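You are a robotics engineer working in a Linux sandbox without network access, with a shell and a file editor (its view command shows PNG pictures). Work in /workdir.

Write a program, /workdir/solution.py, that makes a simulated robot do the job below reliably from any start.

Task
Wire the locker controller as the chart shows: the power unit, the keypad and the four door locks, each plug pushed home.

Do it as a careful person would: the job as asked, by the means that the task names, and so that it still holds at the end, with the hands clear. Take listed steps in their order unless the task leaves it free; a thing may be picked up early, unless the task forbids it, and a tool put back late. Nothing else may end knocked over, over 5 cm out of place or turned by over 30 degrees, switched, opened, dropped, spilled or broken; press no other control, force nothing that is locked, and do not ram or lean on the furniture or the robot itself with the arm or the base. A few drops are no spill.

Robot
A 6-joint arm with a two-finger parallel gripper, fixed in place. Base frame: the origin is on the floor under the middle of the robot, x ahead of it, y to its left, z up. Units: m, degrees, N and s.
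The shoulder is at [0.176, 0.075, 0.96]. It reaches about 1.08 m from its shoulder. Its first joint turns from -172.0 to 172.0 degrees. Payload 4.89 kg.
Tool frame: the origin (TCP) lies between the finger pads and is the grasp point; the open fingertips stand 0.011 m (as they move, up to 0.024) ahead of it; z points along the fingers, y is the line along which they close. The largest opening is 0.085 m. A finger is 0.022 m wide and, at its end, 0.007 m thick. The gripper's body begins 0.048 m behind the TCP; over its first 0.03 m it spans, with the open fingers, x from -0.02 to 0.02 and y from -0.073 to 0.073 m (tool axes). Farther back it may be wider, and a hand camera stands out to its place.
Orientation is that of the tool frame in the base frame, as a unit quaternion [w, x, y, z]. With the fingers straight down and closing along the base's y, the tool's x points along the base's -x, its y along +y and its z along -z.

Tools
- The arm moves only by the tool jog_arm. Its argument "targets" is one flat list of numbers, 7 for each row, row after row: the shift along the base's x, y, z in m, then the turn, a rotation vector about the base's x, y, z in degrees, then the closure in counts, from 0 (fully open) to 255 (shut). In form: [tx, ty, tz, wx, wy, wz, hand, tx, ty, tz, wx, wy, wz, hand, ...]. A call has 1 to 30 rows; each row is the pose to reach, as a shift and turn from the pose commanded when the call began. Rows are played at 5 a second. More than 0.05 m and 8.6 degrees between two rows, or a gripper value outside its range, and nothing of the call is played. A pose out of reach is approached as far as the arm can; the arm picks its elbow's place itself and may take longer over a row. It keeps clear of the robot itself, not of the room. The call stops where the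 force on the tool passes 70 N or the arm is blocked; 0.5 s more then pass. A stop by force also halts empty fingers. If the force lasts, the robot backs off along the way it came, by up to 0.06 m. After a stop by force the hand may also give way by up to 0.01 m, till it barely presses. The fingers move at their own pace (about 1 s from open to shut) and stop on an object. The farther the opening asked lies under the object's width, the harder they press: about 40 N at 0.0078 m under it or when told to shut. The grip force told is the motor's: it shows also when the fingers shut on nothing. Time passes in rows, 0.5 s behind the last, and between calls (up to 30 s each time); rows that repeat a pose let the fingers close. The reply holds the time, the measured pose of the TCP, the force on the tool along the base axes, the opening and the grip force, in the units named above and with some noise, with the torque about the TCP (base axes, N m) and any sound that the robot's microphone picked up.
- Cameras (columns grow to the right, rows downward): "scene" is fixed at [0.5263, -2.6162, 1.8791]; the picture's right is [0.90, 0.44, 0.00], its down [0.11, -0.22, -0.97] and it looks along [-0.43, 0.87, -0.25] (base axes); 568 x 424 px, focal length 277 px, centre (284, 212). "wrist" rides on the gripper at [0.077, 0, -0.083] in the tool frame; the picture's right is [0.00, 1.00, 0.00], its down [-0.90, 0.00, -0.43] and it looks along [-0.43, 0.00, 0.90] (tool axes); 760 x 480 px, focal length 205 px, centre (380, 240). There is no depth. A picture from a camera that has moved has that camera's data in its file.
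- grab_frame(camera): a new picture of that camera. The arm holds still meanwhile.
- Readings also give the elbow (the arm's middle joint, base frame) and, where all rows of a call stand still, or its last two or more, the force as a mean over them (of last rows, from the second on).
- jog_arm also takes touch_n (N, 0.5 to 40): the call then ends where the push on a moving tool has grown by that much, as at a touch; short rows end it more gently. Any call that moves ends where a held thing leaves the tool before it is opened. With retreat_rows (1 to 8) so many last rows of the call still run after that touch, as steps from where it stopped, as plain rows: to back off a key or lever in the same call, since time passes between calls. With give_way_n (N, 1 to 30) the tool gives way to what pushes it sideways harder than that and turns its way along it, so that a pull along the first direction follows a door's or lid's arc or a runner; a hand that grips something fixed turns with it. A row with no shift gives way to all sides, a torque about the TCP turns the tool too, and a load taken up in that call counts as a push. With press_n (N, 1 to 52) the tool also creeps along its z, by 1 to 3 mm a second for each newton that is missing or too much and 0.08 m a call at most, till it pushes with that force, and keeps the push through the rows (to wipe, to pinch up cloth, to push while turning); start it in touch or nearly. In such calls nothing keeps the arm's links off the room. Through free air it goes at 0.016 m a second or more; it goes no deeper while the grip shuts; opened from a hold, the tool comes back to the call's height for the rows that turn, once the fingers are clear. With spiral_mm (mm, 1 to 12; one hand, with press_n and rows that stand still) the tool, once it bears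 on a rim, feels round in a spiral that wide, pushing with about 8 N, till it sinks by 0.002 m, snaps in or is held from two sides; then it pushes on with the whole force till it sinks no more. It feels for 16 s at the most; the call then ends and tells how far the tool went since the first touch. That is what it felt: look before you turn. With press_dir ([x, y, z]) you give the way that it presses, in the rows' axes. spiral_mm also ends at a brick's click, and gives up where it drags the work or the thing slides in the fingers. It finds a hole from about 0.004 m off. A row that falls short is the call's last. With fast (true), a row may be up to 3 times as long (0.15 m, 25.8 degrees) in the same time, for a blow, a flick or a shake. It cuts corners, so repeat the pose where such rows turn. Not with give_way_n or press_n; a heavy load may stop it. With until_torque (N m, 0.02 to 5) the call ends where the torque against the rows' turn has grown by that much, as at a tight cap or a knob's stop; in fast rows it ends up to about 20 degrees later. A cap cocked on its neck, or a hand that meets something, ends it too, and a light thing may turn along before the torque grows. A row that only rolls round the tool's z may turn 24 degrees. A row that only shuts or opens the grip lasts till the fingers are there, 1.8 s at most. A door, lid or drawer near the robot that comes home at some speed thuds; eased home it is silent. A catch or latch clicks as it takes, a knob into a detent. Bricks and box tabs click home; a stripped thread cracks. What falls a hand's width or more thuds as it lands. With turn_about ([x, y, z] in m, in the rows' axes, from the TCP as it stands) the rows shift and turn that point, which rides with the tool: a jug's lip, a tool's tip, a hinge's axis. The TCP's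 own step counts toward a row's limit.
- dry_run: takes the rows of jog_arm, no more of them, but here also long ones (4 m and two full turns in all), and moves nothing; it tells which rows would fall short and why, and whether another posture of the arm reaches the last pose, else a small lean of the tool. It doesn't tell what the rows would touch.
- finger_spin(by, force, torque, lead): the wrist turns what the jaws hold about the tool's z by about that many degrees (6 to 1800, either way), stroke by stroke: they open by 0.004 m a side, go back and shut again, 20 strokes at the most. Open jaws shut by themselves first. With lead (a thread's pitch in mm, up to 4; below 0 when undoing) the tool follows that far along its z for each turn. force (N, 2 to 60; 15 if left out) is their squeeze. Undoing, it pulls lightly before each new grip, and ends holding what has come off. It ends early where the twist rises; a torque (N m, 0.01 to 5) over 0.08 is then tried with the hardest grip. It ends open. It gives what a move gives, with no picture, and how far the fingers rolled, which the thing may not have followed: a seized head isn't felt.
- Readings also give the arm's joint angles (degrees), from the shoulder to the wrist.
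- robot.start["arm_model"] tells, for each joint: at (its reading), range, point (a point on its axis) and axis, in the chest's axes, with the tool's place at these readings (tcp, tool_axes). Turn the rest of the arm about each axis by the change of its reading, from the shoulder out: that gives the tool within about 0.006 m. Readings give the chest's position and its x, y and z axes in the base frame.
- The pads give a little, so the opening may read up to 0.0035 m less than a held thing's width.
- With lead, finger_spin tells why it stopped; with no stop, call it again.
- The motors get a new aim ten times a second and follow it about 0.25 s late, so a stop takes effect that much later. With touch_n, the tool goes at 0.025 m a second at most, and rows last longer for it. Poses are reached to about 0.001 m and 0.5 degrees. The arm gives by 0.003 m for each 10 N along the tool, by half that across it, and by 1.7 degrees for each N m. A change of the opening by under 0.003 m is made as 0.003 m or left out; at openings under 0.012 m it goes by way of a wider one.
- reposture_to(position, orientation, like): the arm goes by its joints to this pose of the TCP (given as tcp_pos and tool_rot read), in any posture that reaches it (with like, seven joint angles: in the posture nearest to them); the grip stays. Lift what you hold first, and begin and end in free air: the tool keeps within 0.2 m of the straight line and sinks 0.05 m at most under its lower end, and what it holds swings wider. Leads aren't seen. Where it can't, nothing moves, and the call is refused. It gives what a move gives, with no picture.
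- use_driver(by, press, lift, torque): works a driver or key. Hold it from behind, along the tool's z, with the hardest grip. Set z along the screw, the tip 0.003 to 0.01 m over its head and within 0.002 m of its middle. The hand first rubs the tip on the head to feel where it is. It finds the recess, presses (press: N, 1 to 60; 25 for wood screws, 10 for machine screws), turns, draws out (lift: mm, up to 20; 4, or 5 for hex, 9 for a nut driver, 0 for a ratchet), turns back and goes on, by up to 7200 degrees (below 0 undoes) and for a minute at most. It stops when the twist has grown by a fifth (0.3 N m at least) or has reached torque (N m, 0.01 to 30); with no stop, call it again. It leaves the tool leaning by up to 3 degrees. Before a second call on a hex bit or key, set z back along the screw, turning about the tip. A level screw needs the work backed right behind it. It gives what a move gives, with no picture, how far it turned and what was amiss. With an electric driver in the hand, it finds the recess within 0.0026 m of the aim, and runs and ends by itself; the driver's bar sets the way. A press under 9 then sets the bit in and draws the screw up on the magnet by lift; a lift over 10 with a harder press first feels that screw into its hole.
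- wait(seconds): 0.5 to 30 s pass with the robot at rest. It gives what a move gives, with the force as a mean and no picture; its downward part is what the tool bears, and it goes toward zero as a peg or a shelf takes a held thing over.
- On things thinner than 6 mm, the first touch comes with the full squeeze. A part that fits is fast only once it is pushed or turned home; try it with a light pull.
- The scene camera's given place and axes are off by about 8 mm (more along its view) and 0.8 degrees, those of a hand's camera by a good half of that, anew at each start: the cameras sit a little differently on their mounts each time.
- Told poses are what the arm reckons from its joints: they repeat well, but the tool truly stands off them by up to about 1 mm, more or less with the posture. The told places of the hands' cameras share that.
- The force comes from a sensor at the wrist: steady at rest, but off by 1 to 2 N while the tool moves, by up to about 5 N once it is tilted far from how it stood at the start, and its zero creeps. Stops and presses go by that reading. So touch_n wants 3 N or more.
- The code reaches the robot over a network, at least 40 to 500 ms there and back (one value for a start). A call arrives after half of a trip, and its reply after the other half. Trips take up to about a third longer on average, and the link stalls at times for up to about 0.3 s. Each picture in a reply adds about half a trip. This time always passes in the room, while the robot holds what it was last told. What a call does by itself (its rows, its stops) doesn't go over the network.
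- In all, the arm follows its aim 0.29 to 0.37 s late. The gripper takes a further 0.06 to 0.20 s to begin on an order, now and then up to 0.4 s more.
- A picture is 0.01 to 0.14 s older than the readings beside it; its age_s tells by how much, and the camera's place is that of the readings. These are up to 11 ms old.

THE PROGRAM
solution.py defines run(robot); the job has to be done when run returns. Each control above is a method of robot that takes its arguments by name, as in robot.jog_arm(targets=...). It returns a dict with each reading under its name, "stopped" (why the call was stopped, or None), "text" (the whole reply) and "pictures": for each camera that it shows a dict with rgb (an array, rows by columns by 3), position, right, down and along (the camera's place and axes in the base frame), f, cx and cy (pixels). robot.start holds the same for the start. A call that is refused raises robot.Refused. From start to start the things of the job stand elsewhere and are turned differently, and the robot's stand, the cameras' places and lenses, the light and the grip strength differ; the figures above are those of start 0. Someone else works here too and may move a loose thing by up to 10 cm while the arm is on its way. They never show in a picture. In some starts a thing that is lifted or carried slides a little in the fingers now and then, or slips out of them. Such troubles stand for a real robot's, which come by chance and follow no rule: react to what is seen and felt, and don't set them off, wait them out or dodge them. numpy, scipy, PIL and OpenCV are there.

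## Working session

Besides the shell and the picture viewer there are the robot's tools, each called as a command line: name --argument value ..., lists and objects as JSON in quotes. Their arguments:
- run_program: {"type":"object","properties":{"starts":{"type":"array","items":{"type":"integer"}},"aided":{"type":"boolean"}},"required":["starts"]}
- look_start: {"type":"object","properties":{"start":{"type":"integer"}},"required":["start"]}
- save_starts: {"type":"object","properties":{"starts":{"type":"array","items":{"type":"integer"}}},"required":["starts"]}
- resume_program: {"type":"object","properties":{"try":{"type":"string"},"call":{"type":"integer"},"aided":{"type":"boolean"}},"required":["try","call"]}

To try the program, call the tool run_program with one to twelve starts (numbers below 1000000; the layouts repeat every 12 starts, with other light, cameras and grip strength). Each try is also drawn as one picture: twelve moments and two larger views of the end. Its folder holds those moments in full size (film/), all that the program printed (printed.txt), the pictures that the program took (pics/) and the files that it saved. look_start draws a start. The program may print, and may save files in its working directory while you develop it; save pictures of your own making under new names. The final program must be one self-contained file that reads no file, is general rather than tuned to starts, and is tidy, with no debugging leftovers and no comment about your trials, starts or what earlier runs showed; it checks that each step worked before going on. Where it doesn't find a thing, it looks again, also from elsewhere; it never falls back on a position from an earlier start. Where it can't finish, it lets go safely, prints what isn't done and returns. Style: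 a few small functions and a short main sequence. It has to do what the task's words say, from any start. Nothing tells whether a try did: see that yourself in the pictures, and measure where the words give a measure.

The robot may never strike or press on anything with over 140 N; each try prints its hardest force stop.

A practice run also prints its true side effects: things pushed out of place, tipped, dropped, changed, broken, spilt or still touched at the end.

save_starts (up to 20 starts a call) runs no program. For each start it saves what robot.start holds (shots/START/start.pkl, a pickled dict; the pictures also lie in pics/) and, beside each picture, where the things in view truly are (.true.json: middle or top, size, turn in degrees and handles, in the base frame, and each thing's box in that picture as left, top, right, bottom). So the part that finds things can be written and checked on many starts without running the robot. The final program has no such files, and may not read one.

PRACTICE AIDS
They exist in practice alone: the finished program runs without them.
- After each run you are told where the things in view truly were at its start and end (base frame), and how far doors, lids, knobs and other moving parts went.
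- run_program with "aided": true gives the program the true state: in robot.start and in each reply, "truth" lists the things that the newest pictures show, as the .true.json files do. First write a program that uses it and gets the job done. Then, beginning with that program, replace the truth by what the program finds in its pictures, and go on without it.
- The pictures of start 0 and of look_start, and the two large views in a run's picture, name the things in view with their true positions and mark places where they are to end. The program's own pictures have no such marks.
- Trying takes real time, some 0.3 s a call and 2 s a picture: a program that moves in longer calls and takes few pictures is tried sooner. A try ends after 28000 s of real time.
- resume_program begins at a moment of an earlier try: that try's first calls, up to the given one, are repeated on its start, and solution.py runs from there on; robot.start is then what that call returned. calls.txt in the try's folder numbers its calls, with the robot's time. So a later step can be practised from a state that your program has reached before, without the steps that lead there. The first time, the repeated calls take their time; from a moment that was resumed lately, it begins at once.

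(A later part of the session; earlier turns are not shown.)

```bash
cd /workdir && cat chk.py; echo ------; cat t25.py; echo -----; sed -n 330,660p solution.py
```

```text
import sys,re,glob
for d in sorted(glob.glob(f'runs/{sys.argv[1]}_start*')):
    t=open(d+'/log.txt').read()
    L=[l for l in t.split('\n') if 'seated?' in l][-12:]
    xs=[re.search(r'truth \[(\S+) (\S+) (\S+) y(\S+) t(\S+)\]',l) for l in L]
    print(d[5:],' '.join(m.group(1) if m else '-' for m in xs),'| seen',min(float(re.search(r'\[(\S+)',l).group(1)) for l in L),'snaps',t.count('snap\n')+t.count('snap '),'LOST',t.count('LOST'))
------
import re,glob,sys,numpy as np
names=["power unit","lock 1","lock 2","POWER","A","B","C","D","KEYS","lock 3","lock 4","keypad"]
def parse(l):
    m=re.search(r'truth \[(\S+) (\S+) (\S+) y(\S+)',l); return float(re.search(r'\[(\S+)',l).group(1)), float(m.group(1)) if m else np.nan, float(re.search(r' y(\S+)',l).group(1))
rows=[]
for run in sys.argv[1:]:
  for d in sorted(glob.glob(f'runs/{run}_start*')):
    t=open(d+'/log.txt').read(); end=dict(zip(names,[parse(l) for l in t.split('\n') if 'seated?' in l][-12:]))
    ref=np.nanmedian([v[1] for v in end.values()]); refs=np.nanmedian([v[0] for v in end.values()])
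    for b in re.split(r'\n(?=#)',t)[1:]:
        if 'snap' not in b: continue
        n=next(n for n in names if b.startswith('# '+n+' ')); L=b.split('\n')
        P=[l for l in L if l.startswith('  push')]; s=parse(next(l for l in L if 'seated?' in l))
        rows.append((d[5:],n,len(P),float(re.search(r'\[(\S+)',P[-1]).group(1)),s[0]-refs,s[1]-ref,end[n][0]-refs,end[n][1]-ref,end[n][2],refs))
A=np.array([r[2:] for r in rows])
print(len(A),'percentiles 0,1,5,25,50,75,95,100')
for k,n in ((2,'seen after'),(3,'true after'),(4,'seen end'),(5,'true end'),(7,'median seen')): print(n,np.nanpercentile(A[:,k],[0,1,5,25,50,75,95,100]).round(1))
for r in rows:
    if min(r[4]+r[5],r[6]+r[7])<-2.0: print(r[0],r[1],'pushes',r[2],'tool',r[3],'after %.1f %.1f end %.1f %.1f yaw %.1f'%r[4:9])
F=[]
for run in sys.argv[1:]:
  for d in sorted(glob.glob(f'runs/{run}_start*')):
    for l in open(d+'/log.txt'):
        if l.startswith('  push') and 'snap' in l: F.append([float(v) for v in re.findall(r'\[([^\]]*)\]',l)[1].split()])
F=np.array(F); print(len(F),np.percentile(F[:,0],[0,5,50,95,99,100]))
m=(A[:,2]+np.nan_to_num(A[:,3]))/2
print('force of proud ones',F[m<-0.9].round(0).tolist()); print('depth where pulled',m[F[:,0]>2].round(1),F[F[:,0]>2,0])
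-----
    corners, size = view.project(region), view.rgb.shape[1::-1]
    left, top = np.clip(corners.min(0) - 4, 0, np.subtract(size, 9)).astype(int)
    right, bottom = np.clip(corners.max(0) + 5, (left + 9, top + 9), size).astype(int)
    pixels = np.dstack(np.meshgrid(np.arange(left, right), np.arange(top, bottom))).astype(float)
    cord = cover(view, apply(plug_pose, ring(TAIL + 0.002, 0.004) + ring(TAIL - 0.02, 0.009)), pixels)
    metal = cover(view, apply(plug_pose, box((0.016, 0.014, 0.01), (0.021, 0, 0))), pixels)
    others = foreign(view, colour, COLOURED)[top:bottom, left:right]
    others += (colour != "white") * view.shares["white"][top:bottom, left:right] * (1 - metal)
    keep = (cover(view, region, pixels) > 0.5) & (cord < 0.5) & ~ndimage.binary_dilation(others > 0.5, iterations=3)
    return pixels, keep, detail(view.rgb[top:bottom, left:right], blur)[keep]


def fit_plug(views, colour, guess, spread, blurs=(0.8,), half_width=0.012, pin=True):
    """Fits a plug's drawing to pictures. spread: how far off the guess may be (x, y, z, roll, pitch, yaw)."""
    spread = np.array(spread)
    free, change = np.flatnonzero(spread), np.zeros(6)

    def misfits(values):
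        change[free] = values
        errors = []
        for view, (pixels, keep, seen) in zip(views, patches):
            drawn = detail(drawing(view, colour, guess @ twist(change), pixels), blur)[keep]
            shades = np.linalg.solve(drawn.T @ drawn + 0.01 * np.eye(6), drawn.T @ seen)
            errors.append((drawn @ shades - seen).ravel() / (seen.std() + 1e-6))
        return np.concatenate(errors + [1.5 * values / spread[free]])

    for blur in blurs:
        patches = [patch(view, colour, guess @ twist(change), blur, half_width, pin) for view in views]
        if min(len(seen) for _, _, seen in patches) < 60:
            return Plug(colour, guess, 0.0)
        fit = least_squares(misfits, change[free], x_scale=spread[free], loss="soft_l1", max_nfev=10, ftol=1e-3)
        errors = misfits(fit.x)[:-len(free)]
    return Plug(colour, guess @ twist(change), 1 - np.mean(errors ** 2))


def on_top(view, plug_pose, shares):
    """The mean of a colour's shares over a plug's top."""
    top = grid(np.arange(-0.011, 0.0111, 0.002), np.arange(-0.006, 0.0061, 0.002), 0.0065)
    return view.sample(apply(plug_pose, top), shares).mean()


def outline_matches(view, colour, spot):
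    """For each turn, the flat-lying plug near spot that best fills its colour's patch. Other leads may hide parts."""
    middle = np.array([*spot, BODY[2] / 2])
    scale = view.f / ((middle - view.camera[:3, 3]) @ view.camera[:3, 2])
    half, slack = int(0.048 * scale), int(0.018 * scale)
    span = np.arange(-half - slack, half + slack + 1)
    pixels = (view.project(middle) + np.dstack(np.meshgrid(span, span))).astype(np.float32)
    own, hidden = (cv2.remap(image, pixels, None, cv2.INTER_LINEAR)
                   for image in (view.shares[colour], foreign(view, colour)))
    for yaw in range(0, 360, 8):
        parts = [cover(view, apply(pose(middle, yaw), points), pixels[slack:-slack, slack:-slack])
                 for points in (box(BODY), RELIEF, STUB)]
        inside = np.max(parts, axis=0).astype(np.float32)
        rim = cv2.dilate(inside, None, iterations=max(round(0.004 * scale), 2)) - cv2.dilate(inside, None)
        scores = (cv2.matchTemplate(own - 0.6 * (1 - own) * (1 - hidden), inside / inside.sum(), cv2.TM_CCORR)
                  - cv2.matchTemplate(own, rim / rim.sum(), cv2.TM_CCORR))
        _, score, _, peak = cv2.minMaxLoc(scores)
        ray = view.rays(view.project(middle) + peak - slack)
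        yield Plug(colour, pose(view.camera[:3, 3] + ray * (middle[2] - view.camera[2, 3]) / ray[2], yaw), score)


def lying_plug(view, colour, spot):
    """The plug of this colour that lies on the bench at about this spot."""
    matches = sorted(outline_matches(view, colour, spot), key=lambda match: -match.score)
    reverse = next(match for match in matches if match.pose[:3, 0] @ matches[0].pose[:3, 0] < -0.8)
    plugs = []
    for match in (matches[0], reverse):
        plug = fit_plug([view], colour, match.pose, (0.004, 0.002, 0, 0, 0, 0.1), (1.6, 0.8))
        plugs.append(plug._replace(score=match.score * (0.5 + plug.score)))
    return max(plugs, key=lambda plug: plug.score)


def in_sight(view, points):
    """Whether points show in the picture, clear of the fingers."""
    column, row = np.moveaxis(view.project(points), -1, 0)
    return (column > 12) & (column < 748) & (row > 10) & (row < 236 + 0.4 * np.maximum(abs(column - 380) - 50, 0))


def find_plugs(view, colour, middle, radius):
    """The loose plugs of one colour within radius of middle."""
    step = 0.002
    span = np.arange(-radius, radius, step)
    points = grid(middle[0] + span, middle[1] + span, 0.010)
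    seen = view.sample(points, view.shares[colour]) * (in_sight(view, points) & (abs(points[..., 0] + 0.148) < 0.14))
    blobs = ndimage.gaussian_filter(seen, 0.005 / step) - ndimage.gaussian_filter(seen, 0.018 / step)
    peaks = np.argwhere((blobs == ndimage.maximum_filter(blobs, 11)) & (blobs > 0.26))
    peaks = sorted(peaks, key=lambda peak: -blobs[tuple(peak)])[:4]
    plugs = [lying_plug(view, colour, points[tuple(peak)][:2]) for peak in peaks]
    return [plug for plug in plugs if plug.score > 0.26 and plug.pose[0, 3] + 0.018 * abs(plug.pose[0, 0]) < 0]


def resting(plug):
    """The plug set flat on the bench, or on one edge of its body, unless it clearly lies higher."""
    pitch = -np.degrees(np.arcsin(plug.pose[2, 0]))
    if plug.pose[2, 3] > BODY[2] / 2 + 0.0025:
        return plug
    pitch = 0 if -4 < pitch < 1.5 else pitch
    height = BODY[2] / 2 + BODY[0] / 2 * abs(np.sin(np.radians(pitch)))
    return plug._replace(pose=pose((*plug.pose[:2, 3], height), heading(plug.pose[:, 0]), pitch))


def room_on_bench(view, colour, middle):
    """Points on the open bench round middle, how far each is from other leads, and whether it shows this lead."""
    step = 0.002
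    points = grid(np.arange(-0.26, -0.05, step), middle[1] + np.arange(-0.2, 0.2, step), 0.003)
    busy = (view.sample(points, foreign(view, colour)) > 0.5) | ~in_sight(view, points)
    room = step * ndimage.distance_transform_edt(np.pad(~busy, 1))[1:-1, 1:-1]
    return points.reshape(-1, 3), room.ravel(), view.sample(points, view.shares[colour]).ravel() > 0.7


def free_cord(view, colour, place):
    """A pose along the lead's cord, a little way from place and with room for the fingers, or None."""
    points, room, on_cord = room_on_bench(view, colour, place)
    away = norm(points - place, axis=1)
    merit = np.where(on_cord & (away > 0.045) & (room > 0.008), np.minimum(room, 0.024) - 0.1 * abs(away - 0.07), -1)
    stretch = points[on_cord & (norm(points - points[merit.argmax()], axis=1) < 0.012)]
    if merit.max() == -1 or len(stretch) < 8:
        return None
    along = np.linalg.svd(stretch - stretch.mean(0))[2][0]
    return pose(stretch.mean(0), heading(along if along[0] > 0 else -along))


# ---------------------------------------------------------------- arm

SHUT, AJAR, OPEN = 255, 182, 130
FULL_STRETCH = 0.814
WRIST_RANGE = 170
CARRY_HEIGHT = 0.06
MOST_FAILURES = 30


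class Arm:
    """The robot, moved and read in the bench frame."""

    def __init__(self, robot):
        self.robot, self.reading = robot, robot.start
        self.bench, self.mount, self.closure = np.eye(4), np.zeros(6), SHUT
        self.sounds = ""

    def tool(self):
        matrix = pose(self.reading["tcp_pos"])
        matrix[:3, :3] = Rotation.from_quat(np.roll(self.reading["tool_rot"], -1)).as_matrix()
        return inv(self.bench) @ matrix

    def holds(self):
        return self.closure == SHUT and self.reading["opening"] > 0.013

    def look(self):
        picture = self.robot.grab_frame(camera="wrist")["pictures"]["wrist"]
        return tinted(view_of(picture).moved(inv(self.bench), twist(self.mount)))

    def posture(self, tool):
        """At this tool pose: the span from shoulder to wrist (m) and the last joint's angle."""
        tool = self.bench @ tool
        wrist = tool[:3, 3] - 0.2421 * tool[:3, 2] - (0.06, 0, 0.96)
        turn = np.arctan2(wrist[1], wrist[0]) - np.arcsin(0.134 / max(norm(wrist[:2]), 0.134))
        side = np.array([-np.sin(turn), np.cos(turn), 0])
        link = np.cross(tool[:3, 2], side)
        link /= norm(link)
        return norm(wrist - 0.134 * side - 0.1 * link), heading((tool[:3, 1] @ side, tool[:3, 1] @ link))

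    def in_reach(self, tool):
        """The pose, drawn toward the robot and turned off the wrist's stop as far as needed."""
        inward = (inv(self.bench)[:3, 3] - tool[:3, 3]) * (1, 1, 0)
        while self.posture(tool)[0] > FULL_STRETCH:
            tool = pose(0.0005 * inward / norm(inward)) @ tool
        angle = self.posture(tool)[1]
        return turned(tool, tool[:3, 3], angle - np.clip(angle, -WRIST_RANGE, WRIST_RANGE))

    def play(self, poses, **options):
        """Runs through tool poses in one call. True if nothing stopped it."""
        start = self.bench @ self.tool()
        rows = []
        for goal in self.bench @ np.array(poses):
            turn = Rotation.from_matrix(goal[:3, :3] @ start[:3, :3].T).as_rotvec(degrees=True)
            rows += [*(goal[:3, 3] - start[:3, 3]), *turn, self.closure]
        self.reading = self.robot.jog_arm(targets=[float(value) for value in rows], **options)
        self.sounds += self.reading["text"].partition("heard:")[2].partition("\n")[0]
        return not self.reading["stopped"]

    def path(self, goal, step):
        """Poses on the straight way to goal, turning the way that the wrist allows."""
        start, goal = self.tool(), self.in_reach(goal)
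        first, last = (Rotation.from_matrix((end @ hand((0, 0, 0)))[:3, :3]).as_euler("ZYX", degrees=True)
                       for end in (start, goal))
        turn = last - first
        turn[0] += 360 * round((self.posture(start)[1] - self.posture(goal)[1] - turn[0]) / 360)
        shift = goal[:3, 3] - start[:3, 3]
        count = int(max(norm(shift) / step, abs(turn).sum() / 8)) + 1
        return [self.in_reach(pose(start[:3, 3] + part * shift, *(first + part * turn)) @ hand((0, 0, 0)))
                for part in np.arange(1, count + 1) / count]

    def move(self, goal, step=0.04, **options):
        """Goes to a pose, in several calls if it is far. True if nothing stopped it."""
        for _ in range(6):
            path = self.path(goal, step)
            if not self.play(path[:18] + path[:18][-1:] * 2, **options):
                return False
            if len(path) <= 18:
                return True
        return False

    def settle(self, goal, **options):
        """Moves, then takes out what is left of the error."""
        for _ in range(3):
            if not self.move(goal, **options):
                return False
            if norm(self.tool()[:3, 3] - goal[:3, 3]) < 0.0005:
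                break
        return True

    def shift(self, vector, **options):
        return self.move(pose(vector) @ self.tool(), **options)

    def grip(self, closure):
        """Sets the fingers and returns their opening."""
        self.closure = closure
        self.play([self.tool()] * 4)
        return self.reading["opening"]


def vantage(target, yaw, lean, away):
    """The hand pose that shows target this far away from the camera, clear of the fingers."""
    return hand(target, yaw, lean) @ pose((0.3 * away - 0.076, 0, 0.083 - 0.954 * away))


# ---------------------------------------------------------------- looking round

class Stuck(Exception):
    """The job can't go on."""


def find_bench(arm):
    for bearing, height in ((0, 1.15), (45, 1.15), (10, 1.05), (-45, 1.15), (-25, 1.05), (30, 1.05)):
        arm.move(pose(yaw=bearing) @ hand((0.55, 0, height), 0, 20))
        bench = find_controller(arm.look())
        if bench is not None:
            arm.move(bench @ hand((-0.05, 0, 0.26), 0, 20))
            bench = find_controller(arm.look())
        if bench is not None:
            return bench
    raise Stuck("the controller was not found")


def measure_sockets(arm):
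    """Sets the bench frame and the camera's mount, and returns each socket's place."""
    sockets = np.array([(0, y, SOCKET_HEIGHT) for y, _ in SOCKETS.values()])
    views = []
    arm.move(hand((-0.05, 0, 0.2), 0, 20))
    for away in (0.17, 0.15, 0.19):
        for y, yaw, lean in ((0, 0, 20), (0.04, -40, 35), (0, 0, 52), (-0.04, 40, 35), (0.2, 35, 35), (0.35, 35, 40),
                             (0.33, -15, 35), (0.2, -20, 40), (-0.2, 15, 40), (-0.2, -35, 35), (-0.32, -15, 45),
                             (-0.38, -45, 45)):
            arm.move(vantage((0, y, SOCKET_HEIGHT), yaw, lean, away))
            views.append(arm.look().moved(after=inv(twist(arm.mount))))
        for reach in (0.015, 0.008, 0.003):
            sockets, arm.mount, support = adjust(views, sockets, arm.mount, reach)
        if support.min() >= 2:
            frame = row_frame(sockets)
            arm.bench = arm.bench @ frame
            return {name: np.array([0, y, SOCKET_HEIGHT]) for name, y in zip(SOCKETS, apply(inv(frame), sockets)[:, 1])}
    raise Stuck("not all sockets were found")


def study_chart(arm):
    """The controller socket of each lock. Two readings have to agree."""
    readings = []
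    for position in ((0.1, -0.1, 0.28), (0.1, -0.06, 0.26), (0.06, -0.12, 0.27), (0.04, 0, 0.3), (0.08, -0.18, 0.3)):
        arm.move(hand(position, 0, 55))
        letters = read_chart(arm.look())
        if letters and letters in readings:
            return {f"lock {number}": letter for number, letter in enumerate(letters, 1)}
        readings.append(letters)
    raise Stuck("the chart could not be read")


def distance(plug, other):
    return norm(plug.pose[:3, 3] - other.pose[:3, 3])


def distinct(plugs):
    """The plugs, best first, each only once."""
    kept = []
    for plug in sorted(plugs, key=lambda plug: -plug.score):
        if all(plug.colour != other.colour or distance(plug, other) > 0.022 for other in kept):
            kept.append(plug)
    return kept


def scan(arm, wanted):
    """The loose plugs of each colour, from left to right. wanted tells how many there should be."""
    plugs, wide = [], (0.5, 0.16, -0.16, -0.5)
    for x, stations in ((-0.16, (0.32, 0, -0.32)), (-0.24, wide), (-0.08, wide)):
        missing = [colour for colour in wanted if sum(plug.colour == colour for plug in plugs) < wanted[colour]]
        for y in stations[::1 if arm.tool()[1, 3] > 0 else -1] if missing else ():
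            arm.move(vantage((x + 0.09, y, 0), 0, 0, 0.32))
            view = arm.look()
            for colour in missing:
                plugs = distinct(plugs + find_plugs(view, colour, (x, y), 0.24))
    best = {colour: [plug for plug in plugs if plug.colour == colour][:count] for colour, count in wanted.items()}
    return {colour: sorted(found, key=lambda plug: -plug.pose[1, 3]) for colour, found in best.items()}


def gap_at(arm, colour, socket):
    """The gap between a socket's face and the plug in it, or None if it is empty."""
    arm.move(vantage(seat(socket)[:3, 3], 0, 0, 0.17))
    view = arm.look()
    plug = max((fit_plug([view], colour, seat(socket, gap), (0.004, 0.002, 0, 0, 0, 0.05), (1.6, 0.8), pin=False)
                for gap in (0, 0.005, 0.01)), key=lambda plug: plug.score)
    there = plug.score > 0.25 and on_top(view, plug.pose, view.shares[colour]) > 0.5
    return -plug.pose[0, 3] - BODY[0] / 2 if there else None


# ---------------------------------------------------------------- handling

def hand_outline():
    """Points on the outside of the hand and its camera in the tool frame, with the fingers ajar."""
    profile = np.array([(0.011, 0.012, 0.0235), (0.011, 0.0195, 0.0235), (0.011, 0.02, -0.012),
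                        (0.0135, 0.045, -0.025), (0.0135, 0.067, -0.07)])
    edge = np.vstack([np.linspace(start, end, 7) for start, end in zip(profile, profile[1:])])
    camera = box((0.036, 0.05, 0.036), (0.08, 0, -0.088))
    return np.vstack([edge * (x, y, 1) for x in (-1, 0, 1) for y in (-1, 1)] + [camera])


HAND_OUTLINE = hand_outline()


def clearance(tool, taken):
    """How far the hand stays from the bench, the devices and the plugs in the taken sockets."""
    x, y, z = apply(tool, HAND_OUTLINE).T
```

```bash
cd /workdir && sed -n 660,974p solution.py
```

```text
    x, y, z = apply(tool, HAND_OUTLINE).T
    plugs = [np.max([TAIL - BODY[0] / 2 - x, abs(y - socket[1]) - 0.008, z - 0.04], axis=0) for socket in taken]
    return np.min([z + 0.0015, np.maximum(-x, z - DEVICE_HEIGHT), *plugs])


def hold(lean, roll=0.0):
    """The tool's pose in the frame of the plug that it holds. The fingertips pass over cords on the bench."""
    sine, cosine = np.sin(np.radians(lean)), np.cos(np.radians(lean))
    tips = 0.0045 + 0.0001 * abs(roll) - BODY[2] / 2
    return pose(roll=roll) @ hand((-0.002 - 0.0185 * sine, 0, tips + 0.0235 * cosine + 0.011 * sine), 0, lean)


def seat(socket, gap=0.0, slant=0.0):
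    """A plug's pose with this gap between its body and the socket's face, slanted about the socket's mouth."""
    return pose(socket, slant, 0, slant) @ pose((-BODY[0] / 2 - gap, 0, 0))


def slant_for(arm, socket, grasp):
    """The least slant, within the socket's play, at which the arm can push a plug home. None if there is none."""
    return next((slant for slant in (0, 1, -1, 2, -2, 3, -3, 4, -4)
                 if arm.posture(seat(socket, -0.012, slant) @ grasp)[0] < FULL_STRETCH - 0.003), None)


def plan_grasp(arm, plug, socket, taken):
    """The tool's pose in the plug's frame that best suits both taking the plug and pushing it home."""
    options = []
    for lean, roll in itertools.product((0, 5, 10, 16, 22, 28, 34, 40, 46), (0, 5, -5, 10, -10)):
        tool, stretch = plug.pose @ hold(lean, roll), arm.posture(seat(socket, -0.012) @ hold(lean))[0]
        trouble = max(0.003 - clearance(tool, taken), 0) + max(arm.posture(tool)[0] - 0.805, 0)
        strain = 20 if slant_for(arm, socket, hold(lean)) is None else 200 * max(stretch - 0.795, 0)
        options.append((1e4 * trouble + strain + 0.3 * abs(roll) + 0.02 * abs(lean - 10), hold(lean, roll)))
    return min(options, key=lambda option: option[0])[1]


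def close_look(arm, plug, socket, taken):
    """The plug as it lies now, seen from the side and from above, and the picture from above. None if it is gone."""
    for _ in range(3):
        hover = pose((0, 0, 0.06)) @ plug.pose @ plan_grasp(arm, plug, socket, taken)
        across = plug.pose[:3, 1] * -np.sign(plug.pose[:3, 1] @ (plug.pose[:3, 3] - inv(arm.bench)[:3, 3]))
        views = []
        for offset in (0.07 * across + (0, 0, 0.025), (0, 0, 0)):
            arm.move(pose(offset) @ hover)
            views.append(arm.look())
        seen = [find_plugs(view, plug.colour, plug.pose[:2, 3], 0.13) for view in views]
        if not any(seen):
            return None
        before, plug = plug, min(seen[1] or seen[0], key=lambda other: distance(other, plug))
        if distance(before, plug) < 0.02 and before.pose[:3, 0] @ plug.pose[:3, 0] > 0.8:
            if any(distance(other, plug) < 0.006 for other in seen[0]):
                plug = resting(fit_plug(views, plug.colour, plug.pose, (0.005, 0.005, 0.003, 0, 0.05, 0.1), (1.6, 0.8)))
            return plug, views[1]
    return None


def let_go(arm, closure=AJAR):
    arm.grip(closure)
    arm.move(pose((0, 0, max(0.1 - arm.tool()[2, 3], 0.03))) @ arm.tool(), step=0.02)


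def take(arm, tool):
    """Comes down gently, to the pose or onto a cord just above it, and shuts the fingers. Returns the width held."""
    arm.closure, tool = AJAR, arm.in_reach(tool)
    arm.move(pose((0, 0, 0.05)) @ tool)
    if arm.move(pose((0, 0, 0.002)) @ tool, step=0.004, touch_n=8):
        arm.settle(tool, touch_n=15)
    return arm.grip(SHUT) if norm(arm.tool()[:3, 3] - tool[:3, 3]) < 0.005 else 0.0


def push(arm, grasp, socket, slant, force):
    """Pushes the held plug along its socket till the force has grown by this much. Returns the gap that is left."""
    ahead = seat(socket, 0, slant)[:3, 0]
    steps = np.arange(0.0015, max((seat(socket, -0.022) @ grasp - arm.tool())[0, 3], 0.002), 0.0015)[:30]
    arm.play([pose(step * ahead) @ arm.tool() for step in steps], touch_n=force)
    return -(arm.tool() @ inv(grasp))[0, 3] - BODY[0] / 2


def push_in(arm, colour, grasp, socket, slant):
    """Pushes harder only once the pin has entered, and once more after the snap. Ends "home", "jammed" or "outside"."""
    arm.sounds = ""
    for force in (22, 40, 40):
        gap = push(arm, grasp, socket, slant, force)
        if "snap" in arm.sounds:
            push(arm, grasp, socket, slant, max(force, 32))
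            return "home"
        if gap > pin_of(colour)[0] - 0.002 or not arm.holds():
            return "outside"
    return "jammed"


def insert(arm, colour, grasp, socket):
    """Carries the held plug to its socket and pushes it home, trying round the mouth if it does not enter."""
    slant = slant_for(arm, socket, grasp)
    raised = pose((-0.01, 0, CARRY_HEIGHT - SOCKET_HEIGHT))
    if slant is None or not arm.move(raised @ seat(socket, 0.025, slant) @ grasp, touch_n=12):
        return False
    for y, z in ((0, 0), (0.0013, 0), (-0.0013, 0), (0, 0.002), (0, -0.002), (0.0026, 0), (-0.0026, 0)):
        aim = socket + (0, y, z + 0.0004)
        standoff = seat(aim, pin_of(colour)[0] + 0.009, slant) @ grasp
        if not (arm.holds() and arm.settle(standoff, touch_n=12)):
            break
        outcome = push_in(arm, colour, grasp, aim, slant)
        if outcome == "home":
            return True
        arm.move(standoff, step=0.005)
        if outcome == "jammed":
            break
    return False


def free_spot(view, plug):
    """A flat pose on the open bench near the plug, turned as the plug is."""
    wish = np.array([min(plug.pose[0, 3], -0.12), np.clip(plug.pose[1, 3], -0.33, 0.4), 0])
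    points, room, _ = room_on_bench(view, plug.colour, wish)
    spot = points[np.argmax(np.minimum(room, 0.028) - 0.15 * norm(points - wish, axis=1))]
    return pose((*spot[:2], BODY[2] / 2), heading(plug.pose[:, 0]))


def put_down(arm, spot, grasp):
    """Lowers the held plug to a pose on the bench."""
    arm.move(pose((0, 0, 0.04)) @ spot @ grasp, touch_n=15)
    arm.move(spot @ grasp, step=0.004, touch_n=8)


def straighten(arm, anchor, socket, grasp):
    """Gently draws the lead straight from the socket at its other end, so that its held plug settles flat."""
    way = pose(anchor - (0.04, 0, 0), 110 * np.sign(socket[1] - anchor[1]))
    if arm.move(way @ pose((0.28, 0, 0)) @ grasp, touch_n=10):
        arm.move(way @ pose((0.42, 0, 0)) @ grasp, step=0.002, touch_n=3.5)
    arm.move(pose((0, 0, 0.02 - (arm.tool() @ inv(grasp))[2, 3])) @ arm.tool() @ pose((0.005, 0, 0)), touch_n=8)


def drag_out(arm, colour, place):
    """Pulls a plug that is hard to get at into the open, by a free stretch of its cord."""
    arm.move(vantage((np.clip(place[0], -0.14, -0.08), place[1], 0), 0, 0, 0.24))
    cord = free_cord(arm.look(), colour, place)
    if cord is None:
        return
    away = (cord[:3, 3] - place) * (1, 1, 0)
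    pull = 0.07 * away / norm(away) - (0.04, 0, 0)
    pull[0] = max(pull[0], -0.25 - cord[0, 3])
    if 0.0005 < take(arm, hand(cord[:3, 3] * (1, 1, 0) + (0, 0, 0.0252), heading(cord[:, 0]))) < 0.007:
        arm.shift((0, 0, 0.012), touch_n=10)
        arm.shift(pull, step=0.008, touch_n=10)
    let_go(arm)


def lift(arm, plug, taken):
    """Draws the held plug back from under any cord on its pin, then raises it."""
    back = pose((0, 0, 0.004) - 0.018 * plug.pose[:3, 0] * (1, 1, 0)) @ arm.tool()
    if clearance(back, taken) > 0.003:
        arm.move(back, step=0.01, touch_n=10)
    return arm.shift((0, 0, CARRY_HEIGHT - plug.pose[2, 3]), touch_n=10) and arm.holds()


def pick_up(arm, plug, socket, taken, misses):
    """Lifts a plug and returns the grasp and a spot to put it back. Or else readies it for the next try."""
    arm.closure = AJAR
    arm.move(pose((0, 0, 0.12)) @ plug.pose @ hold(10))
    plug, view = close_look(arm, plug, socket, taken) or (plug, None)
    if view is None and misses % 3 != 2:
        return None
    grasp = plan_grasp(arm, plug, socket, taken)
    tool = plug.pose @ grasp
    blocked = clearance(tool, taken) < 0 or arm.posture(tool)[0] > FULL_STRETCH
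    if blocked or misses % 3 == 2 or (misses % 3 == 0 and on_top(view, plug.pose, foreign(view, plug.colour)) > 0.1):
        drag_out(arm, plug.colour, plug.pose[:3, 3])
        return None
    width = take(arm, tool)
    grasp = inv(plug.pose) @ pose((0, 0, arm.tool()[2, 3] - tool[2, 3])) @ tool
    if 0.014 < width < 0.0185 and lift(arm, plug, taken):
        return grasp, free_spot(view, plug)
    let_go(arm)
    return None


def deliver(arm, colour, socket, anchor, failures, grasp, spot):
    """Plugs the held plug in, or else lays it down again. anchor: the socket that holds its other end, if any."""
    on_its_side = arm.reading["opening"] < (BODY[1] + BODY[2]) / 2
    home = insert(arm, colour, grasp, socket)
    if not home and arm.holds():
        arm.shift((0, 0, max(CARRY_HEIGHT - (arm.tool() @ inv(grasp))[2, 3], 0)), touch_n=15)
        if anchor is not None and (on_its_side or failures % 3 == 2):
            straighten(arm, anchor, socket, grasp)
        else:
            put_down(arm, spot, grasp)
    let_go(arm, AJAR if home else OPEN)
    return home


def stays_home(arm, colour, socket):
    """Whether a look shows the socket's plug home. One that stands out is first pushed again."""
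    gap = gap_at(arm, colour, socket)
    if gap is not None and gap > 0.0008:
        grasp = plan_grasp(arm, Plug(colour, seat(socket, gap), 1), socket, [socket + (0, 1, 0)])
        if take(arm, seat(socket, gap) @ grasp) > 0.014:
            push(arm, grasp, socket, 0, 36)
        let_go(arm)
        gap = gap_at(arm, colour, socket)
    return gap is not None and gap < 0.003


# ---------------------------------------------------------------- the job

# By socket name: its place, its lead's colour, the socket at the lead's other end, and how the work on it stands.
Job = namedtuple("Job", "sockets leads partner seated failures misses")


def share_out(chart, loose, sockets):
    """Each lead's two sockets. Locks get the coloured leads that lie nearest to them."""
    locks = list(chart.items())
    middles = [np.mean([plug.pose[1, 3] for plug in loose[colour]] or 0) for colour in COLOURED]
    distances = np.subtract.outer(middles, [np.mean([sockets[name][1] for name in pair]) for pair in locks])
    order = linear_sum_assignment(distances ** 2)[1]
    return {"black": ("power unit", "POWER"), "white": ("keypad", "KEYS"),
            **{colour: locks[k] for colour, k in zip(COLOURED, order)}}


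def plan_job(arm, chart, sockets, seated):
    links = share_out(chart, scan(arm, dict.fromkeys(TINTS, 2)), sockets)
    leads = {name: colour for colour, names in links.items() for name in names}
    partner = {name: other for names in links.values() for name, other in (names, names[::-1])}
    return Job(sockets, leads, partner, seated, Counter(), Counter())


def plugs_for(arm, job):
    """Looks for the loose plugs and gives each its socket."""
    empty = [name for name in job.sockets if name not in job.seated]
    plugs = {}
    for colour, found in scan(arm, Counter(job.leads[name] for name in empty)).items():
        names = [name for name in empty if job.leads[name] == colour]
        if len(found) == 1:
            names.sort(key=lambda name: abs(job.sockets[name][1] - found[0].pose[1, 3]))
        plugs.update(zip(names, found))
    return plugs


def best_first(job, plugs):
    """The socket to fill next, so that few plugs come to lie under cords and leads are finished in the task's order."""
    sockets, partner, failures = job.sockets, job.partner, job.failures

    def place(name, dragged):
        anchor = sockets[partner[name]][:2] - (0.08, 0)
        way = plugs[name].pose[:2, 3] - anchor
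        return anchor + way * (min(0.3 / norm(way), 1) if dragged and partner[name] in plugs else 1)

    @functools.cache
    def harm(name, last, other, dragged):
        start, end = sockets[name][:2], sockets[partner[name]][:2]
        route = [start, start - (0.07, 0)]
        route += [(start + end) / 2 - (0.12, 0), end - (0.07, 0)] if last else [place(partner[name], True)]
        cord = np.vstack([np.linspace(a, b, 20) for a, b in zip(route, route[1:])])
        spot = place(other, dragged)
        risk = np.exp(-(norm(cord - spot, axis=1).min() / 0.035) ** 2) + 3 * np.exp(-(norm(start - spot) / 0.06) ** 2)
        rank = [{"black": 0, "white": 1}.get(plugs[which].colour, 2) for which in (name, other)]
        return (risk * (other != partner[name]) + 1.2 * (last and rank[0] > rank[1])
                + 0.3 * (spot[0] - plugs[name].pose[0, 3]) + 3 * (failures[name] // 4 > failures[other] // 4))

    @functools.cache
    def plan(left):
        costs = {name: sum(harm(name, partner[name] not in left, other, partner[other] not in left)
                           for other in left - {name}) + plan(left - {name})[0] for name in left}
        return min(((cost, name) for name, cost in costs.items()), default=(0, None))

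    return plan(frozenset(plugs))[1]


def fill(arm, job, name, plug):
    """One go at a socket. True if its plug is then seen to be home."""
    colour, socket, other = job.leads[name], job.sockets[name], job.partner[name]
    if plug is None:
        home = stays_home(arm, colour, socket)
        if not home:
            drag_out(arm, colour, socket)
        return home
    held = pick_up(arm, plug, socket, [job.sockets[taken] for taken in job.seated], job.misses[name])
    job.misses[name] = 0 if held else job.misses[name] + 1
    anchor = job.sockets[other] if other in job.seated else None
    return (held is not None and deliver(arm, colour, socket, anchor, job.failures[name], *held)
            and stays_home(arm, colour, socket))


def wire(arm, job):
    """Fills the sockets one by one, and looks at them all again at the end."""
    while len(job.seated) < len(job.sockets) and sum(job.failures.values()) < MOST_FAILURES:
        plugs = plugs_for(arm, job)
        name = best_first(job, plugs) or min(job.sockets.keys() - job.seated, key=lambda name: job.failures[name])
        if fill(arm, job, name, plugs.get(name)):
            job.seated.add(name)
        else:
            job.failures[name] += 1
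        if len(job.seated) == len(job.sockets):
            lost = [name for name, socket in job.sockets.items() if not stays_home(arm, job.leads[name], socket)]
            job.seated.difference_update(lost)
            job.failures.update(lost)


def withdraw(arm):
    """Sets down whatever is still held and takes the hand clear."""
    if arm.holds():
        arm.shift((0, 0, -CARRY_HEIGHT), step=0.004, touch_n=8)
    let_go(arm)


def run(robot):
    arm, seated = Arm(robot), set()
    try:
        arm.bench = find_bench(arm)
        chart = study_chart(arm)
        sockets = measure_sockets(arm)
        wire(arm, plan_job(arm, chart, sockets, seated))
    except (Stuck, robot.Refused) as trouble:
        print("Stopped:", trouble)
    withdraw(arm)
    missing = [name for name in SOCKETS if name not in seated]
    print(f"Not done: no plug is home in {', '.join(missing)}." if missing else "All twelve plugs are home.")
```

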